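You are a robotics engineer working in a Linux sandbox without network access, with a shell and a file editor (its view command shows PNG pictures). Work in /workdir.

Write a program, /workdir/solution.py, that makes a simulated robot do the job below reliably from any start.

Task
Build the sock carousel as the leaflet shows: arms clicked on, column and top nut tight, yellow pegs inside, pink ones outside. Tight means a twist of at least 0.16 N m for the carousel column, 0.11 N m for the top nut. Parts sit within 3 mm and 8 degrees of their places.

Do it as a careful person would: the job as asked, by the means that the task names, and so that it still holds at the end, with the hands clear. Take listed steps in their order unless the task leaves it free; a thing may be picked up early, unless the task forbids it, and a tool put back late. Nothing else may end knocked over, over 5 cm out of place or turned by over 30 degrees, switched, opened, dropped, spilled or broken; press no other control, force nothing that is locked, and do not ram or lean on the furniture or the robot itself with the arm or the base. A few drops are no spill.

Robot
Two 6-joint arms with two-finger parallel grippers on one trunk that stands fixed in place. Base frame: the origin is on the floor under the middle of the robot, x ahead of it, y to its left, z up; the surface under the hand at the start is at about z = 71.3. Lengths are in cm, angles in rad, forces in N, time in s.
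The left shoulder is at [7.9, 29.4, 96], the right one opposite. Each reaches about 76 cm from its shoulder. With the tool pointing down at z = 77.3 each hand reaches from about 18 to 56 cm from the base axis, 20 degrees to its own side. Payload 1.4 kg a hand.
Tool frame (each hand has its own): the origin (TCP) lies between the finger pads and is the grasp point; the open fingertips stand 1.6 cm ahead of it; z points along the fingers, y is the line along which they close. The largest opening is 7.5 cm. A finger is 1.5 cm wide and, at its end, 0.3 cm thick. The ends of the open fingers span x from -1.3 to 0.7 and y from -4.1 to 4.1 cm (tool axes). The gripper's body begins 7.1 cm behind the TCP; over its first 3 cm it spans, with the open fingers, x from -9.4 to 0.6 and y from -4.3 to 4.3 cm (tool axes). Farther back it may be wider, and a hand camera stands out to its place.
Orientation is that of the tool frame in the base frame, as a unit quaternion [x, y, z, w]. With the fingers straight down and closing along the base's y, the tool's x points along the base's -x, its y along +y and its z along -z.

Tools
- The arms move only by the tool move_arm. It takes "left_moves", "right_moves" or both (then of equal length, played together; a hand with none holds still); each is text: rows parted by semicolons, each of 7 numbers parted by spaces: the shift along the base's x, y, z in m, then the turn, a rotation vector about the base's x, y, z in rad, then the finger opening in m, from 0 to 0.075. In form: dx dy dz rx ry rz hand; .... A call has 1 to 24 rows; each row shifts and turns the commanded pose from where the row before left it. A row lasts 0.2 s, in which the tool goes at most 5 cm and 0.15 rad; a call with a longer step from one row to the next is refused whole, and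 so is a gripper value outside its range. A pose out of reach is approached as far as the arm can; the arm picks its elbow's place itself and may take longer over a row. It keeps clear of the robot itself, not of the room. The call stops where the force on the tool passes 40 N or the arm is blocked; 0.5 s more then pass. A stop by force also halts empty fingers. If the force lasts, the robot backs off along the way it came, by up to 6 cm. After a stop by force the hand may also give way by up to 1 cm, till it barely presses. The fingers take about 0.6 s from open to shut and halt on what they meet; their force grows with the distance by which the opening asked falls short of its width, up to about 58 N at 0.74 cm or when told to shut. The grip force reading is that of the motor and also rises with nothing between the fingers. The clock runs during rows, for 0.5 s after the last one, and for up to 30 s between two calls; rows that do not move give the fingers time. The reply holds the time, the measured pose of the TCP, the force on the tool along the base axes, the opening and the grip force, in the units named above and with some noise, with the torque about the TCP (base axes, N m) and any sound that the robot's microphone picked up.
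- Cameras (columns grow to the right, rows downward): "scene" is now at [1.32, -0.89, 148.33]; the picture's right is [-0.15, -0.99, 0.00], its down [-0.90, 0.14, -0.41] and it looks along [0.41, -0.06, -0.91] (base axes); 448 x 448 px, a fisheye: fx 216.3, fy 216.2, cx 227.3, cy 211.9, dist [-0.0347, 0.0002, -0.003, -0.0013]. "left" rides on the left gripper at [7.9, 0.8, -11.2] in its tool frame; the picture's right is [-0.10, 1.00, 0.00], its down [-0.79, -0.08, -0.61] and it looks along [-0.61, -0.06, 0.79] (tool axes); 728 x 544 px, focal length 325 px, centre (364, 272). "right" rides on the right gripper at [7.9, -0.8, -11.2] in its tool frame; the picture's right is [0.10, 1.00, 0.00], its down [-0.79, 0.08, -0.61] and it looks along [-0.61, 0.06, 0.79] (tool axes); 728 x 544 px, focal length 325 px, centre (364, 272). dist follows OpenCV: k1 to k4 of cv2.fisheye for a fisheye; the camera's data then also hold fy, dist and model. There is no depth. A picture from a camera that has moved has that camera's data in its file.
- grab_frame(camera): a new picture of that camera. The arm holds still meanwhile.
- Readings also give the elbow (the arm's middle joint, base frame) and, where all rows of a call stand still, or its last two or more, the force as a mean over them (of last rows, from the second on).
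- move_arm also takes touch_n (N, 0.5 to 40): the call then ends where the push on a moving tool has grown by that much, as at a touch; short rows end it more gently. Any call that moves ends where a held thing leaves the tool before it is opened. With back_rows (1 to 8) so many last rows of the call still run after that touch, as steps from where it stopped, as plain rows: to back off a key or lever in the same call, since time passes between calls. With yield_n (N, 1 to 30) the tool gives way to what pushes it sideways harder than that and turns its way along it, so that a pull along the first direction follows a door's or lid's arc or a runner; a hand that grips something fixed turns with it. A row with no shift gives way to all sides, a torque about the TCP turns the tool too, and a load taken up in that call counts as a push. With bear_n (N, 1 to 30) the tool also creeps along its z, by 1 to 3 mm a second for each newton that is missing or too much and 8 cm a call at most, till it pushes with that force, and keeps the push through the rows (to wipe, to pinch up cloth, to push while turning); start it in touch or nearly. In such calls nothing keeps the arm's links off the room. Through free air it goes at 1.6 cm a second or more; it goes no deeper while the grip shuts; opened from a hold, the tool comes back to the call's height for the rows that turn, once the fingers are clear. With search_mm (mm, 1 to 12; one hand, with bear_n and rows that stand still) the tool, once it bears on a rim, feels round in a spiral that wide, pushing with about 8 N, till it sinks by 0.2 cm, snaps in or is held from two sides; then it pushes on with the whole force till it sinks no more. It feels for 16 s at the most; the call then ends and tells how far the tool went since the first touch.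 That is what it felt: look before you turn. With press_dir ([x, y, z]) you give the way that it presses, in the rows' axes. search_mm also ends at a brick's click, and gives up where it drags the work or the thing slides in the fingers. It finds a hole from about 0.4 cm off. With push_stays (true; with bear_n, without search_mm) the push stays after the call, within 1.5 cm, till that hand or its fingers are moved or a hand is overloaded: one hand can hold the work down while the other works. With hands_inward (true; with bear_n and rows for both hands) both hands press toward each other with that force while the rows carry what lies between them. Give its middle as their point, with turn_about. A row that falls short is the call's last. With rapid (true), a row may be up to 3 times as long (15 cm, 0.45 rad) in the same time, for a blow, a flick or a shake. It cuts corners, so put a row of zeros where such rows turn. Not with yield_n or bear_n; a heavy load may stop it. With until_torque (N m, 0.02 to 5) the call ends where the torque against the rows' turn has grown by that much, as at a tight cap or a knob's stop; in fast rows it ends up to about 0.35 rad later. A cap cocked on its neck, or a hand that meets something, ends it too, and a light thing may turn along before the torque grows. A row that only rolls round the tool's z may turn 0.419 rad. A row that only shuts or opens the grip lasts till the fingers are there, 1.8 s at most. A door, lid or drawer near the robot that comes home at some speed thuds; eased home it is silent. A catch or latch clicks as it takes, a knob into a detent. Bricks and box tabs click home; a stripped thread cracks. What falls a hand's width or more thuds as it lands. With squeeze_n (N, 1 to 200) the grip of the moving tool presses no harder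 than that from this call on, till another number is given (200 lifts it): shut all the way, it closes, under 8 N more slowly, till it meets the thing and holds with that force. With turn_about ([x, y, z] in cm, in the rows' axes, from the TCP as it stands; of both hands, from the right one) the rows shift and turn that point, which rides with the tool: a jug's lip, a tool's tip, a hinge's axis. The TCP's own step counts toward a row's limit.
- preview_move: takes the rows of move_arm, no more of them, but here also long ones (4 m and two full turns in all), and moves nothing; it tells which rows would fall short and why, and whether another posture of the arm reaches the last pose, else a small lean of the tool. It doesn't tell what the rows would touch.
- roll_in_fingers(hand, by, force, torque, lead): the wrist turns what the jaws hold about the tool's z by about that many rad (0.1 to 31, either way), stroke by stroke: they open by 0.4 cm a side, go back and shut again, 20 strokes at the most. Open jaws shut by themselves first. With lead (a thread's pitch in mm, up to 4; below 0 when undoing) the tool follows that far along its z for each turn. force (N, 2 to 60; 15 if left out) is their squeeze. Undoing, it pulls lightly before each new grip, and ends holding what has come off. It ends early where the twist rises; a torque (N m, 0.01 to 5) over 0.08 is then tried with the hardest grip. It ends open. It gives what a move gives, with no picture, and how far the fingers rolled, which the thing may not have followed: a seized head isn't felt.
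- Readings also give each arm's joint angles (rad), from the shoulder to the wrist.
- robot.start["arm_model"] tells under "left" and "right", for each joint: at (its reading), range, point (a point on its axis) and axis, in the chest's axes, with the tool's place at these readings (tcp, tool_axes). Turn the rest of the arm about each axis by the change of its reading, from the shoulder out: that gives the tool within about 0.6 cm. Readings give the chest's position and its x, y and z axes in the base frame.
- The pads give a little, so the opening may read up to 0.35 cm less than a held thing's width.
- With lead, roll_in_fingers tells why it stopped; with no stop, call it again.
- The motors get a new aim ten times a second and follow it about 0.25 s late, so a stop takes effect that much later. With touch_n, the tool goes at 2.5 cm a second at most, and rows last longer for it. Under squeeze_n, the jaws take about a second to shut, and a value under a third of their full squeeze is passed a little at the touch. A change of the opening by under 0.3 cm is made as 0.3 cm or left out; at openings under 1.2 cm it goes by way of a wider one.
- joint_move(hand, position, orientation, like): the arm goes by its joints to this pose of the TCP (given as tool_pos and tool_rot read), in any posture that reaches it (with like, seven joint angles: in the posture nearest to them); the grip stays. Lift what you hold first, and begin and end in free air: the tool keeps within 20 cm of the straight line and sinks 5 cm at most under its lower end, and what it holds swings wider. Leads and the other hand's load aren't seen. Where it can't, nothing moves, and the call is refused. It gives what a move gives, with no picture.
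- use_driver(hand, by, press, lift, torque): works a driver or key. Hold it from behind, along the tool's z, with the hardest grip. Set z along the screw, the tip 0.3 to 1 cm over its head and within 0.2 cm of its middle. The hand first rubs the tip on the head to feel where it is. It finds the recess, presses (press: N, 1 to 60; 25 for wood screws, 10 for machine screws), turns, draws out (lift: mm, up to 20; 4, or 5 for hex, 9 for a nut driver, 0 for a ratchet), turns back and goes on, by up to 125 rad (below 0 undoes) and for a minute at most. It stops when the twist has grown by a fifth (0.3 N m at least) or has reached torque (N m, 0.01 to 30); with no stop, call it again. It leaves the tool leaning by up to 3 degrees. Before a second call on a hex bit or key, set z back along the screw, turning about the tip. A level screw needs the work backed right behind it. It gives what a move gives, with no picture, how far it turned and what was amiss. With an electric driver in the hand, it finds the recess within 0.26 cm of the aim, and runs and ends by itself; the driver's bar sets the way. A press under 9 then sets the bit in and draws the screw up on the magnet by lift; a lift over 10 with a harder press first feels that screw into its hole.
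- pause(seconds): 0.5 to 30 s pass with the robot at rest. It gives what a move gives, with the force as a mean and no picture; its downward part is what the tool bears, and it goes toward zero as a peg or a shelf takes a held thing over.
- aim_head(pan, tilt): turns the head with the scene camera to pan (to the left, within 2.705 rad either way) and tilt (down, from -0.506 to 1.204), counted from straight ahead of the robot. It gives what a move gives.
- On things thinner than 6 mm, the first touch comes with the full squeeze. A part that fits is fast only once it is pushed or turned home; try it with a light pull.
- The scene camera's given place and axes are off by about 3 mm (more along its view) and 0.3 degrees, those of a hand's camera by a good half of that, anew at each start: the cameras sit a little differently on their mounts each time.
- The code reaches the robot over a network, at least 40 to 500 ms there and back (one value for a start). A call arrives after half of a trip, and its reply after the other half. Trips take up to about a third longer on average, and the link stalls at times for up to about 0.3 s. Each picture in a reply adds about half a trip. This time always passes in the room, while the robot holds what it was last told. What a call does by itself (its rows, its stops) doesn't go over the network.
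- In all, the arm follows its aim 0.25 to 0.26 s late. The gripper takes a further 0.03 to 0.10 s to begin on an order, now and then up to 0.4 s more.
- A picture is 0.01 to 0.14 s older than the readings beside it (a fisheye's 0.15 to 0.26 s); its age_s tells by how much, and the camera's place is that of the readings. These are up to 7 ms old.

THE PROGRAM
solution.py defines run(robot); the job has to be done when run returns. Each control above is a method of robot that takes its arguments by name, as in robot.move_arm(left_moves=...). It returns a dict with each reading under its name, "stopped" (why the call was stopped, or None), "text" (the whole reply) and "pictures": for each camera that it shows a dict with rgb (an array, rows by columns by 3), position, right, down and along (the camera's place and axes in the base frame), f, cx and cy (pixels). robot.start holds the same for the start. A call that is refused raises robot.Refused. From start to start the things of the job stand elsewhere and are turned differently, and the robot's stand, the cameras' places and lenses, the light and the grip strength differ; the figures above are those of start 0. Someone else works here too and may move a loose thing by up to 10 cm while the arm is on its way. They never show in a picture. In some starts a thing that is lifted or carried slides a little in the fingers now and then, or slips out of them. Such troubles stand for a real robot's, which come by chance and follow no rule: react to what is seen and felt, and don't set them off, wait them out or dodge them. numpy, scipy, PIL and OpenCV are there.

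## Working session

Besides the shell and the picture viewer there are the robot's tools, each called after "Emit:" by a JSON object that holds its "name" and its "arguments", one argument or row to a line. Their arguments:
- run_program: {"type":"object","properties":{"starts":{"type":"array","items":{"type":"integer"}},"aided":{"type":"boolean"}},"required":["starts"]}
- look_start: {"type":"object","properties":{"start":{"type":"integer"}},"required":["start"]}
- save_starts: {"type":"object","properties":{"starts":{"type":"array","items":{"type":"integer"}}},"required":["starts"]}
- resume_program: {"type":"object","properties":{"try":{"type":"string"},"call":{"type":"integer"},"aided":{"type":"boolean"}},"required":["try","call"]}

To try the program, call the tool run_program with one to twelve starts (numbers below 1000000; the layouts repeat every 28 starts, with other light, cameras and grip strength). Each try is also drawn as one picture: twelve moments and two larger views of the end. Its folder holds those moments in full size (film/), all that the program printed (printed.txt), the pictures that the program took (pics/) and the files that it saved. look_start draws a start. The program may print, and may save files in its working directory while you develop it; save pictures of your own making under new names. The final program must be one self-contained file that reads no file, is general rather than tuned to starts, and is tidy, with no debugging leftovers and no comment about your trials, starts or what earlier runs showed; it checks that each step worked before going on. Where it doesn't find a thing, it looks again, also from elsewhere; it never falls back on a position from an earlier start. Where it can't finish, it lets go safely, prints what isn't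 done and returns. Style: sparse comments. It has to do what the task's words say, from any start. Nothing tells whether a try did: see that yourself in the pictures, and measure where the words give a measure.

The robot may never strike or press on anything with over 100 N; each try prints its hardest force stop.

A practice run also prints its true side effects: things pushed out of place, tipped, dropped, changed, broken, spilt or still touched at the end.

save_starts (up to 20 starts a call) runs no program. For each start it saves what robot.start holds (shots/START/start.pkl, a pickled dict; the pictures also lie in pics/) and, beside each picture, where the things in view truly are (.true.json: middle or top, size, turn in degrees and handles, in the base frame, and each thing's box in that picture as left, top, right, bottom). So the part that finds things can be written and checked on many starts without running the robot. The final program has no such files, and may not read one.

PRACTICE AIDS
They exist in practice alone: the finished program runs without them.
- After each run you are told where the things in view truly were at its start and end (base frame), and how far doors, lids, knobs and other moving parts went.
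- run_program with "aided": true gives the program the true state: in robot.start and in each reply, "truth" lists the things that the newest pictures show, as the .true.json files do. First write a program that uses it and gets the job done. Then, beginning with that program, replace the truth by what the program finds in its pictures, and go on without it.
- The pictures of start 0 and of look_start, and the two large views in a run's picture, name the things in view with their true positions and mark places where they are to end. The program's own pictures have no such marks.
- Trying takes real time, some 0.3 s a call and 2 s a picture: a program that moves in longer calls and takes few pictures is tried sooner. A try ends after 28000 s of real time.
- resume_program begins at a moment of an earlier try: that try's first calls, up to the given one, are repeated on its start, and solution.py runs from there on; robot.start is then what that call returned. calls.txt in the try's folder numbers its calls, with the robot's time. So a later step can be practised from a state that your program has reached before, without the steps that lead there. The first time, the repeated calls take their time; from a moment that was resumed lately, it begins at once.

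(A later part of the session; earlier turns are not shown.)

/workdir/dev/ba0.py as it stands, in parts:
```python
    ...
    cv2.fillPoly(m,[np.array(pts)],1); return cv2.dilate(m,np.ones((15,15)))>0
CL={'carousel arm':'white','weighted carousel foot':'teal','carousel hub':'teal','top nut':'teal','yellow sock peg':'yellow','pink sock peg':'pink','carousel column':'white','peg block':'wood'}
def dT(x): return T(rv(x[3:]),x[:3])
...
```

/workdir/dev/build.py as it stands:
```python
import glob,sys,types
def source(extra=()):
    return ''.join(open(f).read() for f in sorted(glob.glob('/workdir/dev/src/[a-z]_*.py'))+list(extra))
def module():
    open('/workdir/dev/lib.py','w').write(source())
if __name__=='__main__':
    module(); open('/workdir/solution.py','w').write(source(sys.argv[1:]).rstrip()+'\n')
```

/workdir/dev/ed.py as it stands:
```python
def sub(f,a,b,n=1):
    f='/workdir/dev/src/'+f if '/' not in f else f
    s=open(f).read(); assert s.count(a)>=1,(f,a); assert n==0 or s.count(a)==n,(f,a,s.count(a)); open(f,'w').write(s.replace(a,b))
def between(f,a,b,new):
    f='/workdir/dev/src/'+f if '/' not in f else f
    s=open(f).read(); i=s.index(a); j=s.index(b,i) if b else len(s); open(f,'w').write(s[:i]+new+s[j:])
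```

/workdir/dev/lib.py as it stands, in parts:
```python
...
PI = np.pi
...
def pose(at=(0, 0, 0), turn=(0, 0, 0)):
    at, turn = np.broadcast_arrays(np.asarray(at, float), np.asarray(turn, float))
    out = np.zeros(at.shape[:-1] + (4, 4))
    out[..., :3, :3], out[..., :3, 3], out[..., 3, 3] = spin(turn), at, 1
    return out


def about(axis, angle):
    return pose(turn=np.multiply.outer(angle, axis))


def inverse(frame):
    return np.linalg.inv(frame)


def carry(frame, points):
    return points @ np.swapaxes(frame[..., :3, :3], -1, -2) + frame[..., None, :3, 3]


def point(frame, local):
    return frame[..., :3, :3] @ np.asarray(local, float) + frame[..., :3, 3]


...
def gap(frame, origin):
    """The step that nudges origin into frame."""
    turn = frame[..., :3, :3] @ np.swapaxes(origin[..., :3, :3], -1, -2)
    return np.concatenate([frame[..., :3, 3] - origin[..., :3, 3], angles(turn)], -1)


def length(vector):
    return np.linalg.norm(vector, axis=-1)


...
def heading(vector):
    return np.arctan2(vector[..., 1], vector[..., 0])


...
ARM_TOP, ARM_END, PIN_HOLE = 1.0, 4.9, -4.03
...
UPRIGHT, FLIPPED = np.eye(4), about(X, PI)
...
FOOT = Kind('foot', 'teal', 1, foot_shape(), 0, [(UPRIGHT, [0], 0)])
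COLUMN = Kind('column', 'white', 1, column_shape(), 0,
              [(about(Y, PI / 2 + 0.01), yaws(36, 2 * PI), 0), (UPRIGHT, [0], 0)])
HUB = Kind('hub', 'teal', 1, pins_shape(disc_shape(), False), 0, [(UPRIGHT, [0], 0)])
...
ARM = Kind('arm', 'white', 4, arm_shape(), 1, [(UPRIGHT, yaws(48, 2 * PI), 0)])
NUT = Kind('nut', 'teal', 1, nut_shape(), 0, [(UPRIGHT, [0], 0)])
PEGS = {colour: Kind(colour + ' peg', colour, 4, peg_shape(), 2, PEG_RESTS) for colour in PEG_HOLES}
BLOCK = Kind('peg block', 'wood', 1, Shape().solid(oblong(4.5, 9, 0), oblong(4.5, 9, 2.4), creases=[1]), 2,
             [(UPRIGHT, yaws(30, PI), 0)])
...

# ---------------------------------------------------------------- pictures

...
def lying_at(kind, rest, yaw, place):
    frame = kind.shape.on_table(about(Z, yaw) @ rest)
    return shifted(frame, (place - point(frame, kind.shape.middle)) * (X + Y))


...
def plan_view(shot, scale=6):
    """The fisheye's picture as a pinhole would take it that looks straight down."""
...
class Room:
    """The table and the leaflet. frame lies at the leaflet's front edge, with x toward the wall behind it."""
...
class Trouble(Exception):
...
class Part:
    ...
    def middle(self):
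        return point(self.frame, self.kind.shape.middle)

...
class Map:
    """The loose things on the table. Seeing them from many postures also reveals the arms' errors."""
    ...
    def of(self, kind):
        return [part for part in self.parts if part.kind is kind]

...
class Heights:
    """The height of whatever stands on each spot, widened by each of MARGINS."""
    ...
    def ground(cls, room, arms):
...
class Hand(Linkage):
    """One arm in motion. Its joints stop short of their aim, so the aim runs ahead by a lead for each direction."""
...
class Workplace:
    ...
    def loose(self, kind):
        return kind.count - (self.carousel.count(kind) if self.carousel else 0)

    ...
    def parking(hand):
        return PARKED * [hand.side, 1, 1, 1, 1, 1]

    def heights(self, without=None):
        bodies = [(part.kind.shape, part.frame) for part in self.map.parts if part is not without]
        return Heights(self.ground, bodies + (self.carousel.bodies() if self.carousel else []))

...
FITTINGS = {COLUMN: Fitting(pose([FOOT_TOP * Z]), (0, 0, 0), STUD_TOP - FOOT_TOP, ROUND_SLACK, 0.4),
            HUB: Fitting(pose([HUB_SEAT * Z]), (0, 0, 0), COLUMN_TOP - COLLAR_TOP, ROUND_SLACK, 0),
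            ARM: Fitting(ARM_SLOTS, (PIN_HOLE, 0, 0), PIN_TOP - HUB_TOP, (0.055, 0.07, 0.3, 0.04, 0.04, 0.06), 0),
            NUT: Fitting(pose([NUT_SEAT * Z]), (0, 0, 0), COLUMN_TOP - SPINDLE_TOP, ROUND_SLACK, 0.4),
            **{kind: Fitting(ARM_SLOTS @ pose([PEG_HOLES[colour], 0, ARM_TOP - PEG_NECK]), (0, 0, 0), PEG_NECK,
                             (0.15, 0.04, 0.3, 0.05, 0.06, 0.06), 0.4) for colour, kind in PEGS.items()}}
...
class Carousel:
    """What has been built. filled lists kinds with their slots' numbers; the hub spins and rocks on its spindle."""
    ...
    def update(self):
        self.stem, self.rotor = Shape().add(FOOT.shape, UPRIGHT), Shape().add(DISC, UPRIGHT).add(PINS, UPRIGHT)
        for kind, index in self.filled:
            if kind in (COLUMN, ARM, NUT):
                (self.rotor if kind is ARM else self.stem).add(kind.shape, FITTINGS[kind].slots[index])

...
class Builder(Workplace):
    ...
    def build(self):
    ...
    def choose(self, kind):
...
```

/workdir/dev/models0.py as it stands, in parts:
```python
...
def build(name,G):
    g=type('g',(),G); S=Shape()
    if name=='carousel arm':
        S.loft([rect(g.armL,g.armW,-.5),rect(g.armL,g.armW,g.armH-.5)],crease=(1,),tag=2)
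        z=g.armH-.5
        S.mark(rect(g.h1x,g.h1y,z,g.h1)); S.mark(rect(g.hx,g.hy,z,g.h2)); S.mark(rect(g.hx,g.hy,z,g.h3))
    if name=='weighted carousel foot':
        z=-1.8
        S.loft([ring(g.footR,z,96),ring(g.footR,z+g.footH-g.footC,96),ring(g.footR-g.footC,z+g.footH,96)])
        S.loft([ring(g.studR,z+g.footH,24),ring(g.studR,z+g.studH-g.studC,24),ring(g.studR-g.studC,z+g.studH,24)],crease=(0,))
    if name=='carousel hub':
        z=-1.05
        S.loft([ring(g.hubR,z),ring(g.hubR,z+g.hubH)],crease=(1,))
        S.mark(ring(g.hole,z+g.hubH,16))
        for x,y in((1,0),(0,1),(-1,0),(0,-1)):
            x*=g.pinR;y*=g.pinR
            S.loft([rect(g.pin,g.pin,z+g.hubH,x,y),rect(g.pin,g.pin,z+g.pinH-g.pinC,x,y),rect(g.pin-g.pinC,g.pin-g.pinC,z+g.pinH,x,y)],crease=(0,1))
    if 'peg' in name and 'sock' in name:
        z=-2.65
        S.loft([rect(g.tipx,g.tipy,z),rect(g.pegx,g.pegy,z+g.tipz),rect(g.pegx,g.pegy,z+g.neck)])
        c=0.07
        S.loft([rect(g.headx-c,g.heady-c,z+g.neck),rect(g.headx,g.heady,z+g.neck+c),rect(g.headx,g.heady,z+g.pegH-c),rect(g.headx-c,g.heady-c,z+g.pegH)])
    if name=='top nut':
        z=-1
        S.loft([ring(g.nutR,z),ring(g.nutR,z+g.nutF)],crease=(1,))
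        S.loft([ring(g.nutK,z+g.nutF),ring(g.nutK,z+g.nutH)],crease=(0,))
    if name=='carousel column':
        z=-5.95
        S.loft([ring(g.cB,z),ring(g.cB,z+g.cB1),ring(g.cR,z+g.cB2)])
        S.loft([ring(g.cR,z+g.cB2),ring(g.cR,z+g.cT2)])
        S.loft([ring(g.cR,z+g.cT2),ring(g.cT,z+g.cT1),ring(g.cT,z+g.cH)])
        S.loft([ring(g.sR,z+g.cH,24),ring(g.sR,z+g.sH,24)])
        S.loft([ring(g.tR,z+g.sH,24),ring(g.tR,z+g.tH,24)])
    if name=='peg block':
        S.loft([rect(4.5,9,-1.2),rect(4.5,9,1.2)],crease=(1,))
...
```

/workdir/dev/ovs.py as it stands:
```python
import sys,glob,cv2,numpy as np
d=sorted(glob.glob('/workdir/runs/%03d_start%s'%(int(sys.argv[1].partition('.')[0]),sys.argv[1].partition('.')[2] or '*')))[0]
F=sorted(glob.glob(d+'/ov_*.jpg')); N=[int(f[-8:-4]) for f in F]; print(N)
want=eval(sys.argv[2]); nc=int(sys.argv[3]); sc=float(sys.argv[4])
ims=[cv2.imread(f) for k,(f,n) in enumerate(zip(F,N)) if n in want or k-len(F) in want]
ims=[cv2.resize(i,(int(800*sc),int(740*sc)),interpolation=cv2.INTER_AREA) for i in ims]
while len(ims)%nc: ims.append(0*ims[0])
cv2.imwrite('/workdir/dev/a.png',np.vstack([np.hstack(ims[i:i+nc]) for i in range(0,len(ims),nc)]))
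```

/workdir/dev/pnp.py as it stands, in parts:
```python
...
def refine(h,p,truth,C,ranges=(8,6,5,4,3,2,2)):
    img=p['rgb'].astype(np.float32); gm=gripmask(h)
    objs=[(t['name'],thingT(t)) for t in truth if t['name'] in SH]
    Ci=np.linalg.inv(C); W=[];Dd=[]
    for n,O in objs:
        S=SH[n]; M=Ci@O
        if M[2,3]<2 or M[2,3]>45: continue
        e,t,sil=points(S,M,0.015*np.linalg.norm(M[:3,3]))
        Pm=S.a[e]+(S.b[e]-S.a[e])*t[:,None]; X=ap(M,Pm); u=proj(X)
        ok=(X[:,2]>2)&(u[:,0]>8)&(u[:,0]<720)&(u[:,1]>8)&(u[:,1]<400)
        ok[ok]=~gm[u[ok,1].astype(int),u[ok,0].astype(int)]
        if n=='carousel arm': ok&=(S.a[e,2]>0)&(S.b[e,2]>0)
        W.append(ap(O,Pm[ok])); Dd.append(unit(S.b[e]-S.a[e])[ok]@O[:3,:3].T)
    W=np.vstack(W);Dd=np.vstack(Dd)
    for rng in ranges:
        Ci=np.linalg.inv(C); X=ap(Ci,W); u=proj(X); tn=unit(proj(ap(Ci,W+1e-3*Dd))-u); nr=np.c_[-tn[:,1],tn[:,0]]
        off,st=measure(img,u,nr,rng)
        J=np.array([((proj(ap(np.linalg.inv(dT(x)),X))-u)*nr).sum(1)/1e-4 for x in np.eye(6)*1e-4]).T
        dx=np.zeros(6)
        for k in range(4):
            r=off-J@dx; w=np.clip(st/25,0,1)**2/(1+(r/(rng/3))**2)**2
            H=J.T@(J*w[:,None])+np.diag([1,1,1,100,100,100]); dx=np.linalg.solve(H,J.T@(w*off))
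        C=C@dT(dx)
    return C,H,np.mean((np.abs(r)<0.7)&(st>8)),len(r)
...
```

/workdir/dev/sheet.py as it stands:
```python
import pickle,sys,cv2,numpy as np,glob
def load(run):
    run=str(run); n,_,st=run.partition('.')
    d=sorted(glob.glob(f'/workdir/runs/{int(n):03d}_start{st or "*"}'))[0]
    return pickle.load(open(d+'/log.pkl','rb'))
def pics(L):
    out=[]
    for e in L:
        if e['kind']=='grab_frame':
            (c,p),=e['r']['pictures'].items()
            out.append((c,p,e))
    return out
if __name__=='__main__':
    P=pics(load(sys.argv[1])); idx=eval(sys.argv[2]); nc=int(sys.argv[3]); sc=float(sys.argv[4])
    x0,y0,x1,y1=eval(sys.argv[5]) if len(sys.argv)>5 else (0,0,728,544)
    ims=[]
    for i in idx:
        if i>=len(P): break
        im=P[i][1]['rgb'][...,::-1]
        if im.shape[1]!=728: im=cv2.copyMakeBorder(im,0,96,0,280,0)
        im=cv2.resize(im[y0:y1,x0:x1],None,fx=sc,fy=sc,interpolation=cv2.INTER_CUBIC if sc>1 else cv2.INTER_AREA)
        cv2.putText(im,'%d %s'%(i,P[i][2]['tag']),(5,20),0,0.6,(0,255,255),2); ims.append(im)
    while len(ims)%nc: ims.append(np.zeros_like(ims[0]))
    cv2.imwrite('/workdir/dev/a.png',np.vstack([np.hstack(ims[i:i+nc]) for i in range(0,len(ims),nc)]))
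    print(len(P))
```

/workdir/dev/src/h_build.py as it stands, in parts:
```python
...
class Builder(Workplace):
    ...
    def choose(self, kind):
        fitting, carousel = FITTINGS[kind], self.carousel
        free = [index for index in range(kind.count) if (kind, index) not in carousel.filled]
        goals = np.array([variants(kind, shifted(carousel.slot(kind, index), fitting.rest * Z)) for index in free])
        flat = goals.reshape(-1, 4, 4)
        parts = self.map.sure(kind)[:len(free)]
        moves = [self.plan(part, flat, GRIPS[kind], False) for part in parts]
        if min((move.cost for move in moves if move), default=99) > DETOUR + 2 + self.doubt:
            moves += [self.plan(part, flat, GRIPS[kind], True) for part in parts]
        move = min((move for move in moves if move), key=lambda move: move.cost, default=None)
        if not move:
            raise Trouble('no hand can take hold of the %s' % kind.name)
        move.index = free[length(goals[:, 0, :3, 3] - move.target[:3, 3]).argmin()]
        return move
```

```bash
cd /workdir; cat > dev/sim.py <<'EOF'
"""offline planning on true layouts: python3 dev/sim.py 'starts' [v]"""
import sys,time,json,pickle; sys.path.insert(0,'/workdir/dev')
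import build
exec(build.source()); np.set_printoptions(precision=1,suppress=True,linewidth=200)
def trace(*a): pass
NAMES={'weighted carousel foot':FOOT,'carousel hub':HUB,'carousel arm':ARM,'yellow sock peg':PEGS['yellow'],'pink sock peg':PEGS['pink'],'carousel column':COLUMN,'top nut':NUT,'peg block':BLOCK}
class Rob: pass
def part_of(t):
    k=NAMES[t['name']]; f=lying_at(k,k.rests[0][0],np.radians(t['yaw']),np.array(t['centre'])); return Part(k,f,0.9,looks=3,rest=f)
def world(s):
    r=Rob(); r.start=pickle.load(open(f'/workdir/shots/{s}/start.pkl','rb'))
    W=Builder.__new__(Builder); W.robot=r; W.random=np.random.default_rng(s); W.hands=[Hand(r,n) for n in('left','right')]; W.doubt=0; W.tight=set()
    for h in W.hands: h.aim=h.reading=W.parking(h)
    W.room=Room(plan_view(r.start['pictures']['scene'])); W.ground=Heights.ground(W.room,W.hands); W.map=Map(W.room,W.hands)
    T={}
    for c in ['scene','left','right']:
        for t in json.load(open(f'/workdir/shots/{s}/pics/000_{c}.true.json'))['things']: T[(t['name'],tuple(t['centre']))]=t
    W.leaf=[t for t in T.values() if t['name']=='carousel leaflet']
    W.map.parts=[part_of(t) for t in T.values() if t['name'] in NAMES]
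    foot=W.map.of(FOOT)[0]; W.map.parts.remove(foot); W.carousel=Carousel(foot.middle); W.carousel.spun=about(Z,W.random.uniform(0,PI/2))
    return W
def picture(W,marks=(),k=6):
    H=W.heights(); im=np.uint8(255-np.clip((H.top-74)*25+40*(H.top>74),0,255)); im=cv2.cvtColor(im,cv2.COLOR_GRAY2BGR)
    P=lambda p:(int((p[1]-H.CORNER[1])/H.STEP),int((p[0]-H.CORNER[0])/H.STEP))
    for h in W.hands:
        for r in (56,66,72): cv2.circle(im,P(h.shoulder[:2,3]),int(r/H.STEP),(200,150,150),1)
    for q in W.map.parts:
        col={'yellow':(0,200,220),'pink':(180,100,255),'teal':(140,140,0),'wood':(30,90,160),'white':(255,100,0)}[q.kind.colour]
        cv2.fillConvexPoly(im,cv2.convexHull(np.int32([P(p) for p in carry(q.frame,q.kind.shape.corners)])),col)
        if q.kind is ARM: cv2.circle(im,P(point(q.frame,[PIN_HOLE,0,0])),3,(0,0,0),-1)
    for p in marks: cv2.circle(im,P(p),22,(0,0,255),2)
    return np.ascontiguousarray(im[150:530,100:760][::-1,::-1])
if __name__=='__main__':
  ims=[]
  for s in eval(sys.argv[1]):
    t0=time.time()
    try: W=world(s)
    except Exception as e: print(s,'no world',repr(e)); continue
    C=W.carousel; out=[]; bad=[]; im0=None; marks=[]; W0=world(s)
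    for kind in FITTINGS:
        n=0
        while W.loose(kind) and W.map.of(kind):
            try:
                m=W.choose(kind); n+=1
                if n>10: raise Trouble('loops')
            except Trouble as e:
                ps=list(W.map.of(kind)); bad.append((kind.name,str(e)[:20],[(p.middle[:2],int(min(length((p.middle-h.shoulder[:3,3])[:2]) for h in W.hands))) for p in ps])); marks+=[p.middle for p in ps]
                W.map.parts=[p for p in W.map.parts if p not in ps]; break
            out.append('%s%s%s%.0f:%.1f'%(kind.name[0].upper() if m.final else '~'+m.part.kind.name[0],m.hand.name[0],'*' if m.grip.costs[0]-0.5*m.grip.leans[0]**2>0.1 else '',m.grip.leans[0]*57.3,m.cost))
            if m.final: W.map.parts.remove(m.part); C.filled.append((kind,m.index)); C.update()
            else: m.part.frame=m.target
        while W.loose(kind): C.filled.append((kind,[i for i in range(4) if (kind,i) not in C.filled][0])); C.update()
    print(s,'%.0fs'%(time.time()-t0),' '.join(out),'\n     BAD %s'%bad if bad else '',flush=True)
    im=picture(W0,marks); cv2.putText(im,str(s),(5,25),0,0.9,(0,0,255),2); ims.append(im)
  while len(ims)%3: ims.append(0*ims[0])
  cv2.imwrite('/workdir/dev/%s.png'%(sys.argv[2] if len(sys.argv)>2 else 'a'),np.vstack([np.hstack(ims[i:i+3]) for i in range(0,len(ims),3)]))
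EOF
export OMP_NUM_THREADS=1; (timeout 550 python3 -W ignore dev/sim.py "range(0,9)" a > /tmp/s0.txt 2>&1 &  timeout 550 python3 -W ignore dev/sim.py "range(9,18)" b > /tmp/s1.txt 2>&1; wait); cat /tmp/s0.txt /tmp/s1.txt
```

```text
0 5s ~cl90:4.4 Cl-50:1.4 Al*20:1.7 Al-15:2.7 Al10:3.0 Al20:4.9 Nl40:0.8 Yr40:1.5 Yr50:1.7 Yl50:1.8 Yl50:2.1 Pl10:1.2 Pr30:1.2 Pl0:1.4 ~pr*40:3.6 Pl0:1.2 
     BAD [('hub', 'no hand can take hol', [(array([74.6,  6.7]), 72)])]
1 5s ~cl-90:4.2 Cl-40:1.0 Hr20:0.6 Ar*10:1.9 Al40:2.6 Al0:4.8 Nr30:0.7 Yr10:1.3 Yr30:1.4 Yr-15:2.0 Yr-15:2.9 Pr10:1.2 Pl0:1.5 Pr30:2.6 
     BAD [('arm', 'no hand can take hol', [(array([ 36. , -13.1]), 34)])]
2 5s Cl68:2.7 Hr40:1.0 Al*20:1.9 Ar*20:2.5 Al0:2.5 ~al*30:5.2 Ar30:2.5 Nr46:0.9 Yl20:1.3 Yl30:1.6 Yr30:2.0 ~yr*30:3.7 Yl10:1.3 Pr20:2.4 Pr30:2.7 Pr40:2.8 Pl40:2.9 
3 13s Hr30:0.9 Ar*20:1.9 Ar*30:2.5 Ar30:2.6 ~ar10:5.3 Al*20:2.1 Nr30:0.9 Yr10:2.3 Yr20:2.5 Yr50:3.0 Pr0:1.3 Pr10:2.7 ~pr*10:32.4 ~pr*20:32.4 ~pr*20:32.4 ~pr*20:32.4 ~pr*20:32.4 ~pr*20:32.4 ~pr*20:32.4 ~pr*20:32.4 
     BAD [('column', 'no hand can take hol', [(array([ 46.5, -23.1]), 41)]), ('yellow peg', 'no hand can take hol', [(array([49.2, -9. ]), 48)]), ('pink peg', 'loops', [(array([ 23.5, -10.8]), 25), (array([ 42., -35.]), 36)])]
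4 4s ~cl-90:3.7 Cl-50:1.1 Hl20:0.7 Ar*20:2.3 Al0:2.3 Ar*30:4.0 Nl30:0.7 Yl0:2.3 Yl20:2.3 Yr50:2.8 Yr40:3.1 Pl20:2.3 Pr20:2.4 Pr40:2.8 
     BAD [('arm', 'no hand can take hol', [(array([70.5, -4.1]), 69)])]
5 no world Trouble('the table and the leaflet are not in view')
6 4s Cl-50:1.1 Hl20:0.9 Al*20:2.2 Al0:2.4 Ar30:2.7 Al*0:3.3 Yl20:1.2 Yr50:1.6 Yr50:1.7 Yl-15:2.0 Pl10:1.1 Pl20:1.4 Pr50:1.5 ~pr*40:5.2 Pl-15:2.5 
     BAD [('nut', 'no hand can take hol', [(array([67.8,  3.6]), 67)])]
7 no world Trouble('the table and the leaflet are not in view')
8 3s Cr-50:2.1 Hr20:0.8 Ar*10:1.9 Ar*20:2.5 Ar*10:2.4 Ar10:2.6 Nr20:0.6 Yr20:1.3 Yr20:1.5 Yr40:3.2 Pr20:1.4 Pr-15:1.5 Pr30:1.9 
9 12s Hr20:0.6 Ar*20:1.9 Ar*20:2.3 Al10:2.6 ~ar-30:5.5 Ar20:2.5 Nr30:0.7 Yr10:2.5 Yr30:2.8 Yr20:2.8 ~yr60:6.0 Yl40:2.7 Pr20:1.2 Pr20:1.6 ~pr*30:5.3 Pr40:2.6 ~pl*0:32.9 ~pr*0:32.5 ~pl50:32.4 ~pl50:32.4 ~pl50:32.4 ~pl50:32.4 
     BAD [('column', 'no hand can take hol', [(array([48.6, -7.7]), 48)]), ('pink peg', 'loops', [(array([ 35., -18.]), 31)])]
10 no world Trouble('the table and the leaflet are not in view')
11 5s ~cl90:4.2 Cr-40:1.3 Hr52:1.9 Ar*20:2.2 Al10:2.3 Al-15:3.1 Nl30:0.7 Yl10:1.3 Yr30:1.7 Yl60:2.9 Pr20:1.3 Pl40:2.7 Pl0:2.9 ~pr50:4.0 Pl20:1.5 
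     BAD [('arm', 'no hand can take hol', [(array([38.8, 23.6]), 33)])]
12 5s Hl30:0.7 Al10:2.3 Al10:2.5 Ar*30:3.1 ~ar*10:5.7 Al*20:1.9 Nr40:1.0 Yr20:1.5 Yl30:1.4 Yr50:1.8 Pr40:1.5 Pl0:2.4 Pl10:2.7 ~pl*0:4.1 Pl20:1.4 
     BAD [('column', 'no hand can take hol', [(array([51.1, 12.7]), 48)]), ('yellow peg', 'no hand can take hol', [(array([71.9,  3.7]), 70)])]
13 1s  
     BAD [('column', 'no hand can put the ', [(array([42.7, 16.1]), 39)]), ('hub', 'no hand can put the ', [(array([52.8,  8.1]), 51)]), ('arm', 'no hand can put the ', [(array([27.5,  6.3]), 31), (array([ 60.9, -11. ]), 58), (array([38.9,  0.2]), 44), (array([42. ,  7.1]), 42)]), ('nut', 'no hand can put the ', [(array([64.5, -1.9]), 64)]), ('yellow peg', 'no hand can put the ', [(array([ 47.9, -21.2]), 42), (array([ 40.7, -19.1]), 36), (array([33.2, 12.2]), 32)]), ('pink peg', 'no hand can put the ', [(array([33.7,  5.9]), 36), (array([26.6, -3.1]), 33), (array([71.2,  4.2]), 70)])]
14 5s Hr30:0.7 Ar*30:2.3 Ar*30:2.3 Al20:3.1 ~ar*20:5.3 Al*30:2.4 Yr50:1.6 Yr50:1.7 Yl20:2.5 Yr20:2.8 Pr30:1.3 Pr30:1.8 Pl40:2.8 ~pr*50:4.4 Pl20:1.9 
     BAD [('column', 'no hand can take hol', [(array([55.4, -7.4]), 54)]), ('nut', 'no hand can take hol', [(array([ 73.6, -38.1]), 68)])]
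15 4s Hl30:0.9 Al*10:1.6 Ar*30:2.0 Al0:2.5 Al*20:2.6 Nr46:0.9 Yl20:1.4 Yl40:1.5 Yr60:1.9 Pr30:1.3 Pl0:1.3 ~pr20:3.8 Pl10:1.4 ~pl60:4.7 Pl20:2.3 
     BAD [('column', 'no hand can take hol', [(array([71. , -7.6]), 68)])]
16 1s  
     BAD [('column', 'no hand can put the ', [(array([23. ,  6.6]), 28)]), ('hub', 'no hand can put the ', [(array([ 66. , -17.7]), 61)]), ('arm', 'no hand can put the ', [(array([29. , -6.2]), 33), (array([43.3, -3. ]), 46), (array([60.2,  0.8]), 61), (array([44. ,  5.2]), 45)]), ('nut', 'no hand can put the ', [(array([73.9, -7.9]), 71)]), ('yellow peg', 'no hand can put the ', [(array([ 59.9, -13.6]), 56), (array([39.7, -8.8]), 39), (array([49.9, 10.7]), 47), (array([53.5, 13.4]), 50)]), ('pink peg', 'no hand can put the ', [(array([35.6, -3.6]), 39), (array([35. ,  3.2]), 39), (array([66., -1.]), 66), (array([44.2, 14.8]), 41)])]
17 5s ~cr90:4.1 Cl-50:1.4 Hr20:0.7 Ar*10:2.0 Ar-30:3.4 Nr10:0.7 Yr20:1.3 Yr20:1.6 Yr20:2.7 Pr20:1.2 Pr20:1.4 Pr20:2.5 ~pr-30:5.5 Pr10:2.6 
     BAD [('arm', 'no hand can take hol', [(array([ 19.7, -22.3]), 15)]), ('yellow peg', 'no hand can take hol', [(array([21.1, -2.5]), 31)])]
```

View /workdir/dev/b.png

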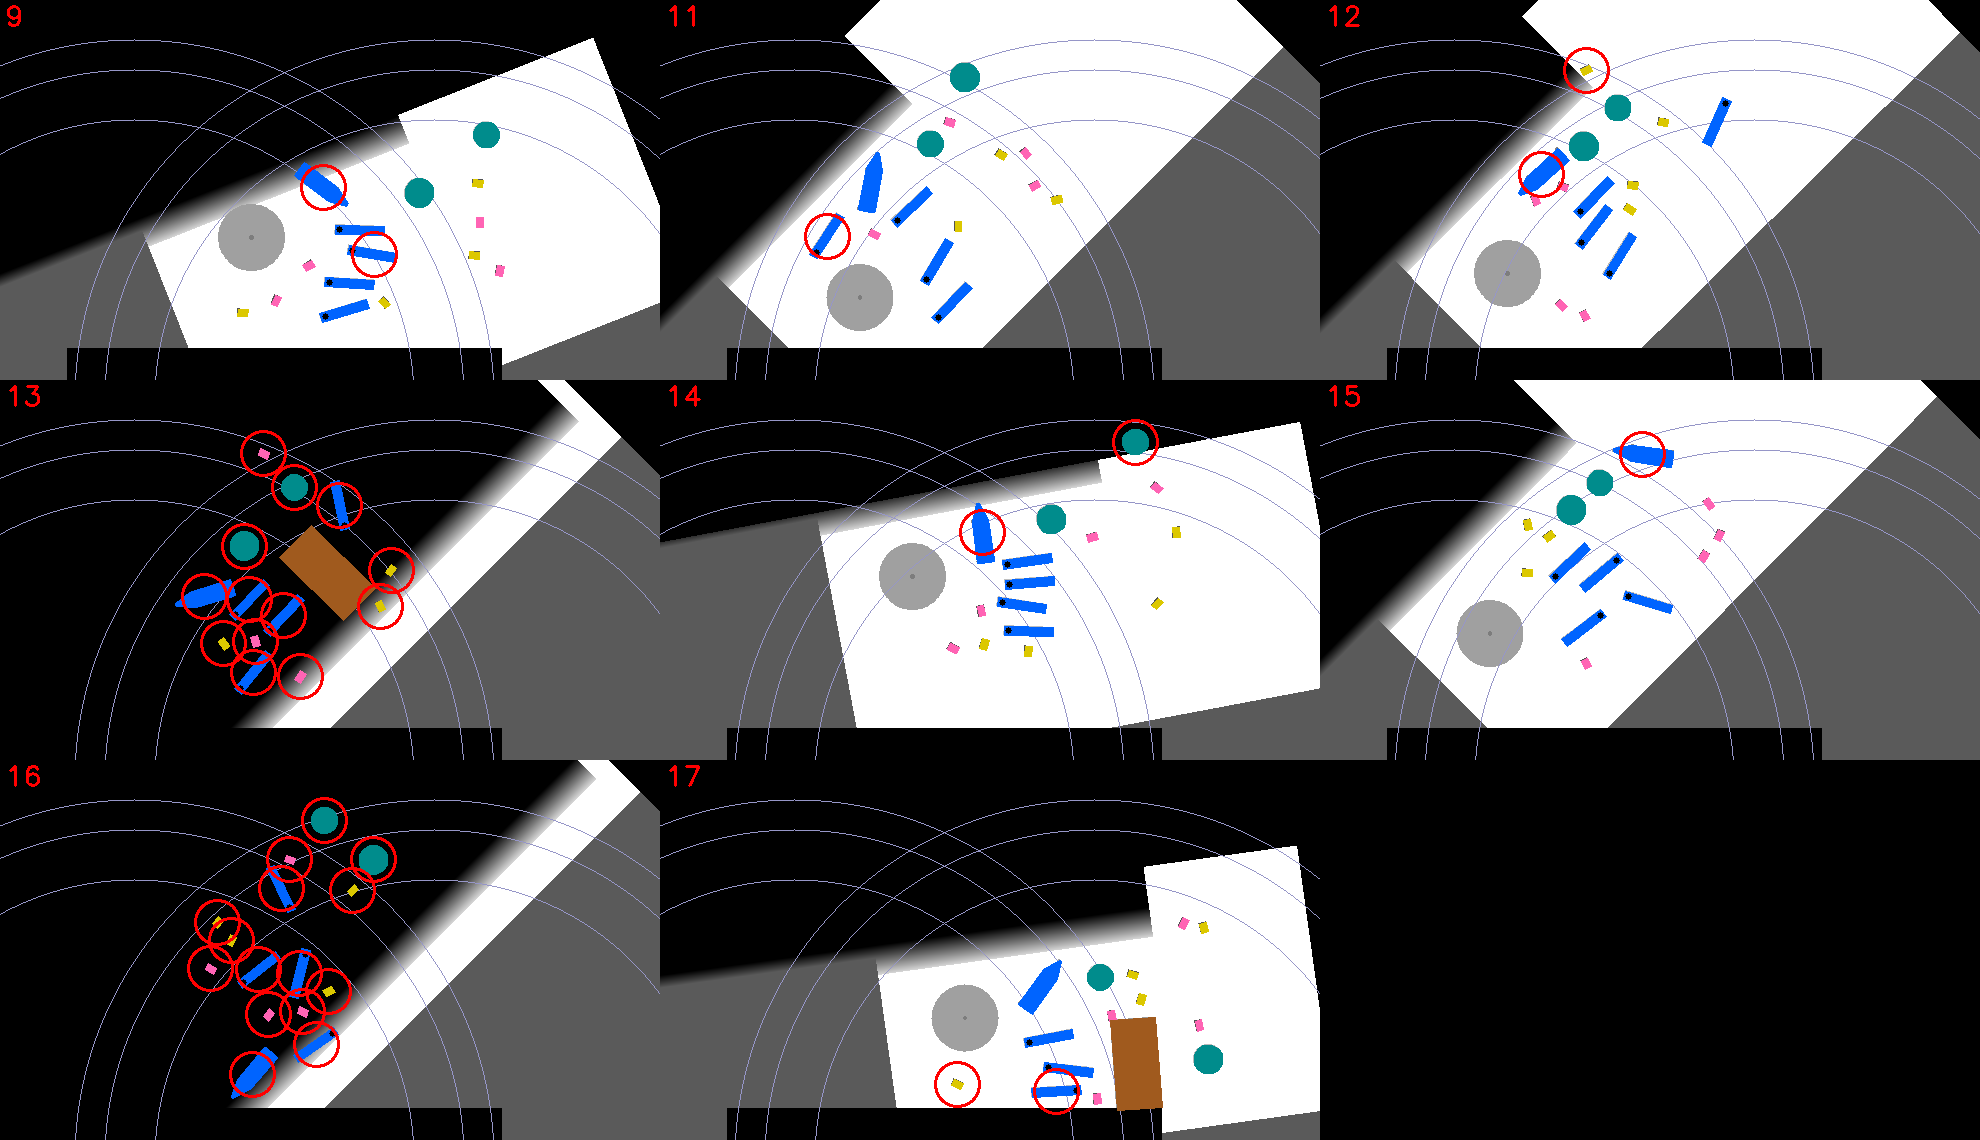

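```bash
cd /workdir; cat > /tmp/r.py <<'EOF'
import sys; sys.path.insert(0,'/workdir/dev')
from sim import *
from sheet import load,pics
np.set_printoptions(precision=2)
def leaf(s):
    T=[t for t in json.load(open(f'/workdir/shots/{s}/pics/000_scene.true.json'))['things'] if t['name']=='carousel leaflet']; return T[0] if T else None
for s in (0,5,13,14,15,19):
    h,shot,e=pics(load(f'9.{s}'))[0]; room=Room(plan_view(shot)); t=leaf(s)
    F=pose([*t['centre'][:2],74],np.radians(t['yaw']+90)*Z)
    print(s,gap(inverse(F)@room.frame,UPRIGHT),room.half,room.low,room.high,t['size'],t['centre'],t['yaw'])
print([ (s,leaf(s) and leaf(s)['centre'][:2]) for s in range(28)])
EOF
python3 -W ignore /tmp/r.py
```

```text
Traceback (most recent call last):
  File "/tmp/r.py", line 9, in <module>
    F=pose([*t['centre'][:2],74],np.radians(t['yaw']+90)*Z)
             ~^^^^^^^^^^
TypeError: 'NoneType' object is not subscriptable
```

```bash
cd /workdir; cat > /tmp/r.py <<'EOF'
import sys; sys.path.insert(0,'/workdir/dev')
from sim import *
from sheet import load,pics
np.set_printoptions(precision=1)
def things(s):
    T={}
    for c in ['scene','left','right']:
        for t in json.load(open(f'/workdir/shots/{s}/pics/000_{c}.true.json'))['things']: T[(t['name'],tuple(t['centre']))]=t
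    return list(T.values())
for s in (0,5,13,14,15,19):
    L=load(f'9.{s}'); h,shot,e=pics(L)[0]; room=Room(plan_view(shot))
    T=things(s)+[t for x in L for t in (x.get('r',{}).get('truth') or [])]
    print(s,room.frame[:2,3],round(heading(room.frame[:3,0])*57.3),round(room.half,1),room.low,room.high,{t['name']:(point(inverse(room.frame),t['centre'])[:2].round().tolist(),round(t['yaw']-heading(room.frame[:3,0])*57.3)) for t in T if t['name'] not in NAMES and 'yaw' in t or t['name'] in('peg block',)})
print([ (s,[t['name'][:12] for t in things(s) if t['name'] not in NAMES]) for s in range(28)])
EOF
python3 -W ignore /tmp/r.py
```

```text
0 [53.7 25.5] 45 21.6 [-36.6 -82.6] [19.5 28.3] {}
5 [ 54.8 -35. ] 0 21.7 [-37.1 -64.7] [19.5 28.7] {'crank arm': ([-18.0, 38.0], -90), 'peg block': ([-22.0, -20.0], -90)}
13 [47.9 21.2] 45 21.2 [-35.8 -81.7] [19.2 27.4] {'carousel leaflet': ([10.0, 0.0], -88), 'peg block': ([-21.0, -21.0], -90), 'winch leaflet': ([14.0, 56.0], -90), 'winch plate': ([-2.0, 56.0], -90), 'spacer sleeve': ([3.0, 42.0], -90), 'thumb nut': ([-4.0, 37.0], 90)}
14 [65.1 -9. ] 0 21.3 [-36.1 -81.7] [18.9 27.7] {}
15 [57.3 20.8] 45 21.3 [-36.1 -79.5] [19.3 29.1] {'crank grip': ([-12.0, 35.0], 90), 'thumb nut': ([-5.0, 44.0], 90)}
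19 [57.2 20.2] 45 21.4 [-35.9 -81.6] [20.  29.2] {'peg block': ([-22.0, -18.0], -90), 'crank grip': ([-11.0, 36.0], 90), 'winch bridge': ([-16.0, 58.0], -90)}
[(0, []), (1, []), (2, []), (3, []), (4, ['sock']), (5, ['crank arm']), (6, []), (7, []), (8, ['crank arm']), (9, []), (10, []), (11, ['carousel lea']), (12, []), (13, ['carousel lea']), (14, []), (15, ['crank grip']), (16, []), (17, []), (18, []), (19, []), (20, []), (21, []), (22, ['crank grip']), (23, []), (24, []), (25, []), (26, []), (27, [])]
```

```bash
cd /workdir; python3 - <<'EOF'
import sys; sys.path.insert(0,'/workdir/dev')
from ed import *
sub('h_build.py',"if (kind, index) not in carousel.filled]","if (kind, index) not in carousel.filled\n                and (kind not in PEGS.values() or (ARM, index) in carousel.filled)]")
EOF
dev/go 28 424 "W.attempt(W.add,NUT); checkpoint(W); W.screw(NUT); checkpoint(W)"
```

```text
runs/028_start1
```

Emit:
{"name": "resume_program", "arguments": {
  "try": "028_start1",
  "call": 424,
  "aided": true
}}

```text
start 1: the program ran to its end; ended at 834 s after 106 calls; force stops 0; side effects: none; picture: runs/032_start1/film.png
truly, at the start (base frame, cm): weighted carousel foot middle [37.8, 6.1, 75.8], turned -91.0 degrees; carousel hub middle [48.3, -24.1, 75.1], turned -125.0 degrees; carousel arm middle [23.7, -17.2, 74.5], turned -106.0 degrees; carousel arm middle [30.4, -15.8, 74.5], turned -90.0 degrees; carousel arm middle [36.0, -13.1, 74.5], turned -89.0 degrees; carousel arm middle [46.2, -9.7, 74.5], turned -100.0 degrees; yellow sock peg middle [44.6, -32.5, 76.6], turned 139.0 degrees; yellow sock peg middle [20.9, -27.7, 76.6], turned 162.0 degrees; yellow sock peg middle [41.3, -15.9, 76.6], turned 88.0 degrees; yellow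 sock peg middle [38.8, -22.3, 76.6], turned 23.0 degrees; pink sock peg middle [32.1, -8.1, 76.6], turned 170.0 degrees; pink sock peg middle [41.5, -10.3, 76.6], turned 174.0 degrees; pink sock peg middle [47.9, -37.4, 76.6], turned -103.0 degrees; carousel column middle [26.3, -3.3, 75.6], turned -171.0 degrees; top nut middle [63.9, -34.8, 75.0], turned -179.0 degrees; peg block middle [32.5, -29.5, 75.2], turned -90.0 degrees
truly, at the end (base frame, cm): weighted carousel foot middle [37.8, 6.3, 75.8], turned -101.0 degrees; carousel hub middle [37.8, 6.3, 85.8], turned -142.0 degrees; carousel arm middle [41.6, 1.6, 86.3], turned -51.0 degrees; carousel arm middle [33.1, 2.6, 86.3], turned -142.0 degrees; carousel arm middle [36.0, -13.1, 74.5], turned -89.0 degrees; carousel arm middle [46.2, -9.7, 74.5], turned -100.0 degrees; yellow sock peg middle [44.6, -32.5, 76.6], turned 139.0 degrees; pink sock peg middle [24.1, -41.3, 76.6], turned -158.0 degrees; pink sock peg middle [47.9, -37.4, 76.6], turned -103.0 degrees; carousel column middle [37.8, 6.3, 82.1], turned 77.0 degrees; top nut middle [37.8, 6.3, 88.0], turned -153.0 degrees; crank grip middle [43.5, 24.5, 75.7], turned 90.0 degrees; crank arm middle [36.5, 28.3, 75.4], turned -90.0 degrees; axle cap middle [54.5, 22.5, 74.7], turned 90.0 degrees; carousel leaflet middle [64.5, -4.4, 87.3], turned -88.0 degrees; thumb nut middle [50.0, 27.7, 74.7], turned 90.0 degrees
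 None [([37.8, 6.3, 88.5], -152.0, 0, 87.5), ([37.8, 6.2, 85.9], -140.0, 4, 84.5)]
[467] stroke True 1.62 [-0.07 -0.11  0.08] [ 1.9 -3.4  4.3] 2.90 [-0.36 -0.33  0.27] None [([37.8, 6.3, 88.4], 55.0, 0, 87.4), ([37.8, 6.2, 85.9], -140.0, 4, 84.5)]
[472] stroke True 1.63 [-0.08 -0.07  0.04] [ 0.8 -3.7  4.1] 2.90 [-0.37 -0.37  0.24] None [([37.8, 6.3, 88.4], -116.0, 0, 87.4), ([37.8, 6.2, 85.9], -140.0, 4, 84.5)]
[477] stroke True 1.63 [-0.07 -0.09  0.05] [ 1.9 -2.3  4.5] 2.90 [-0.46 -0.45  0.21] None [([37.8, 6.3, 88.4], 88.0, 0, 87.3), ([37.8, 6.2, 85.9], -140.0, 4, 84.5)]
[482] stroke True 1.63 [-0.1  -0.14  0.09] [ 1.6 -2.8  4.4] 2.90 [-0.34 -0.33  0.13] None [([37.8, 6.3, 88.3], -77.0, 0, 87.3), ([37.8, 6.2, 85.9], -140.0, 4, 84.5)]
[487] stroke True 1.63 [-0.14 -0.1   0.07] [ 1.9 -2.7  3.7] 2.90 [-0.45 -0.44  0.08] None [([37.8, 6.3, 88.3], 111.0, 0, 87.3), ([37.8, 6.2, 85.9], -140.0, 4, 84.5)]
[492] stroke True 1.63 [-0.08 -0.1   0.04] [ 2.  -3.7  2.9] 2.90 [-0.4  -0.37  0.07] None [([37.8, 6.3, 88.2], -63.0, 0, 87.2), ([37.8, 6.2, 85.9], -140.0, 4, 84.5)]
[497] stroke True 1.65 [-0.22 -0.22  0.06] [ 1.4 -2.3  2.7] 2.90 [-0.33 -0.34 -0.01] None [([37.8, 6.3, 88.2], 115.0, 0, 87.2), ([37.8, 6.2, 85.9], -140.0, 4, 84.5)]
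[502] stroke True 1.62 [-0.14 -0.19  0.07] [ 1.6 -3.   2.4] 2.90 [-0.34 -0.35 -0.03] None [([37.8, 6.3, 88.1], -72.0, 0, 87.1), ([37.8, 6.2, 85.9], -139.0, 4, 84.5)]
[507] stroke True 1.63 [-0.07 -0.13  0.04] [ 3.2 -2.5  3.5] 2.90 [-0.37 -0.4  -0.08] None [([37.8, 6.3, 88.1], 98.0, 0, 87.0), ([37.8, 6.2, 85.9], -140.0, 4, 84.6)]
[512] stroke True 1.65 [-0.18 -0.19  0.06] [ 2.3 -3.9  2.5] 2.90 [-0.31 -0.34 -0.18] None [([37.8, 6.3, 88.0], -96.0, 0, 87.0), ([37.8, 6.2, 85.9], -141.0, 3, 84.6)]
[517] stroke False 0.72 [-0.01  0.05 -0.05] [-0.5 -0.1  0.5] 0.00 [ 0.33 -2.21 -0.11] stopped in row 11 (left hand): the held thing left the tool; the commanded pose is now the measured one [([37.8, 6.3, 88.0], -152.0, 0, 87.0), ([37.8, 6.2, 85.8], -141.0, 3, 84.6)]
   [522] met 0.78/148 0.80/202 seat  dz 0.08 spun [0.03 0.01 0.08] [ 2.  -1.6 39.7] [(-141.0, 3)]
[526] tighten -1.78 -1.70 [ 0.06 -0.13  0.27] [-0.9  0.4 11.2] [([37.8, 6.3, 88.0], -152.0, 0, 87.0), ([37.8, 6.2, 85.8], -141.0, 2, 84.6), ([37.8, 6.3, 75.8], -99.0, 0, 74.0)] 
[527] tighten -1.76 -1.69 [ 0.01 -0.28  0.4 ] [-5.2  2.7  8.3] [([37.8, 6.3, 88.0], -152.0, 0, 87.0), ([37.8, 6.2, 85.8], -141.0, 2, 84.6), ([37.8, 6.3, 75.8], -99.0, 0, 74.0)] 
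== state 530 t=834 cpu=8 [('nut', 0)]
```

```bash
cd /workdir; dev/p 230 24; python3 dev/brief.py 32 "range(513,531)" nut | cut -c1-230; python3 dev/ovs.py 32 "[440,442,444,446,448,450,452,454,455,456,457,458,459,460,461,462,463,464,522]" 3 0.6
```

```text
/workdir/runs/032_start1 state_449.pkl state_530.pkl
[424] move nut 0.86 right [0.52] [0.14] True [ 64.3  -34.92  75.  ]
[426] confirm nut 0.25 106.00 0.00 [ 0.02 -0.04  0.    0.   -0.   -0.  ]
Trying again: the nut is not where it was
[426] TROUBLE the nut is not where it was
[426] move nut 1.16 right [0.35] [0.06] True [ 61.25 -33.32  75.  ]
Trying again: the nut is not where it was
[428] TROUBLE the nut is not where it was
[428] move nut 1.70 right [0.8] [0.32] True [ 57.62 -31.87  75.  ]
[430] confirm nut 0.90 62.00 0.96 [ 0.28  0.09  0.    0.    0.   -0.01]
[432] pick miss [ 0.13 -0.09 -0.04 -0.    0.   -0.01]
   [436] met 0.66/107 0.86/44 0.82/450 seat [1.17 0.01 1.81] dz -0.04 spun [-0.07 -0.04  0.23] [ 2.6 -1.1 39.6] [(-140.0, 4)]
[436]    miss [ 4.1  -4.31 -1.55  0.04 -0.52  0.  ]
   [441] met 0.65/107 0.89/47 0.83/513 seat [1.2  0.01 1.78] dz 0.04 spun [-0.05 -0.02  0.21] [ 2.6 -1.2 39.6] [(-140.0, 4)]
[441]    miss [-1.45  0.62 -0.04  0.12 -0.09 -0.  ]
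   [443] met 0.66/107 0.86/47 0.82/506 seat [1.2  0.01 1.79] dz 0.06 spun [-0.05 -0.04  0.23] [ 2.8 -1.1 39.5] [(-140.0, 4)]
[443]    miss [ 0.17  0.55  0.23 -0.05 -0.25  0.  ]
[444] dip 0.67 [-2.6 -2.3  1.7] [([37.8, 6.3, 88.6], -152.0, 0, 87.6)]
[445] seated [ 0.    0.    0.13 -0.    0.   -0.  ] [3.3 3.3 3. ] [([37.8, 6.3, 88.6], -152.0, 0, 87.6)]
[449] find 0.00 [-85.19 -28.4 ]
   [449] met 0.42/94 0.92/151 seat  dz -0.04 spun [0.07 0.05 0.3 ] [ 2.7 -1.5 39.2] [(-140.0, 4)]
== state 449 t=648 cpu=5 [('nut', 0)]
   [453] met 0.62/137 0.82/222 seat  dz 0.08 spun [-0.03 -0.05  0.09] [ 2.8 -1.9 39.9] [(-140.0, 4)]
[457] stroke True 1.63 [-0.15  0.01  0.07] [ 2.  -2.7  4.5] 2.90 [-0.34 -0.31  0.38] None [([37.8, 6.3, 88.5], 4.0, 0, 87.5), ([37.8, 6.2, 85.9], -140.0, 4, 84.5)]
[462] stroke True 1.63 [-0.14 -0.07  0.06] [ 1.1 -2.2  3.1] 4.95 [-0.44 -0.43  0.13] None [([37.8, 6.3, 88.5], -152.0, 0, 87.5), ([37.8, 6.2, 85.9], -140.0, 4, 84.5)]
513 l move 1 [0. 0. 0.] o5.4  pos [37.17  7.17 89.15] w 5.38 g 0.0 F [-1.1  0.8  3. ] Tz -0.02   (array([37.8,  6.3, 88. ]), -97.0, 0)
514 l move 12 [0.63 0.18 0.61] o5.4 {'rapid': True} pos [38.33  7.05 89.1 ] w 5.4 g 0.0 F [ 2.8 -2.2  0.3] Tz -0.07   (array([37.8,  6.3, 88. ]), -88.0, 0)
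515 l move 1 [-0.81 -0.24  0.  ] o5.4  pos [38.17  6.89 89.11] w 5.4 g 0.1 F [ 2.7 -1.9 -0.3] Tz -0.03   (array([37.8,  6.3, 88. ]), -88.0, 0)
516 l move 1 [0. 0. 0.] o0.0 {'squeeze_n': 15} pos [38.07  6.96 89.1 ] w 2.9 g 10.7 F [ 1.8 -0.3 -0.6] Tz 0.0   (array([37.8,  6.3, 88. ]), -88.0, 0)
517 l move 14 [-0.11 -0.27 -0.72] o0.0 {'rapid': True, 'until_torque': 0.2} pos [38.32  4.69 89.18] w 0.0 g 27.9 F [-0.5 -0.1  0.5] Tz -0.05  stopped in row 11 (left hand): the held thing left the tool; the comma (array([37.8,  6.
518 l move 1 [0. 0. 0.] o5.4  pos [39.03  5.03 89.35] w 5.4 g 0.1 F [-0.3 -0.2  0.4] Tz -0.05   (array([37.8,  6.3, 88. ]), -152.0, 0)
519 l move 3 [ 0.42 -0.05  5.18] o5.4  pos [39.12  5.07 93.2 ] w 5.4 g 0.0 F [ 1.6 -1.6 -0.9] Tz -0.07   (array([37.8,  6.3, 88. ]), -152.0, 0)
520 l join 1 [0. 0. 0.] o0.0  pos [39.14  5.09 93.3 ] w 5.4 g 0.1 F [ 1.4 -1.1 -0.2] Tz 0.02   (array([37.8,  6.3, 88. ]), -152.0, 0)
521 l move 21 [-0.64  2.26  1.26] o5.4  pos [38.33  7.13 93.86] w 5.4 g 0.0 F [ 5.1 -2.1  1.2] Tz -0.01   (array([37.8,  6.3, 88. ]), -152.0, 0)
522 look
523 l move 6 [-0.65 -0.98 -2.57] o5.4  pos [37.96  6.49 91.8 ] w 5.4 g 0.1 F [ 1.9 -1.2  1.2] Tz 0.02   (array([37.8,  6.3, 88. ]), -152.0, 0)
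524 l move 2 [-0.18  0.11 -3.6 ] o5.4  pos [37.86  6.63 89.24] w 5.4 g 0.0 F [-0.5 -0.5  2.3] Tz -0.02   (array([37.8,  6.3, 88. ]), -152.0, 0)
525 l move 1 [0. 0. 0.] o0.0 {'squeeze_n': 200} pos [37.94  6.49 89.24] w 2.85 g 53.3 F [ 0.8 -0.3  3.9] Tz -0.07   (array([37.8,  6.3, 88. ]), -152.0, 0)
526 l move 2 [-0.88  1.18 -2.28] o0.0  pos [37.99  6.68 89.11] w 2.85 g 53.5 F [-0.9  0.4 11.2] Tz 0.27   (array([37.8,  6.3, 88. ]), -152.0, 0)
527 l move 2 [ 0.61 -0.45  0.42] o0.0  pos [37.98  6.61 89.12] w 2.85 g 54.4 F [-5.2  2.7  8.3] Tz 0.4   (array([37.8,  6.3, 88. ]), -152.0, 0)
528 l move 2 [ 0.32 -0.9   2.53] o0.0  pos [37.94  6.51 89.26] w 2.85 g 53.8 F [-4.1  1.7 -0.5] Tz 0.57   (array([37.8,  6.3, 88. ]), -153.0, 0)
529 l move 2 [0. 0. 0.] o5.4  pos [37.7   6.63 89.24] w 5.45 g 0.2 F [-4.7  2.4 -0.2] Tz 0.0   (array([37.8,  6.3, 88. ]), -153.0, 0)
530 l move 4 [0.17 0.52 6.31] o5.4  pos [37.9   6.81 93.98] w 5.45 g 0.1 F [ 0.8 -0.5 -2. ] Tz -0.03   (array([37.8,  6.3, 88. ]), -153.0, 0)
[436, 441, 443, 449, 453, 522]
```

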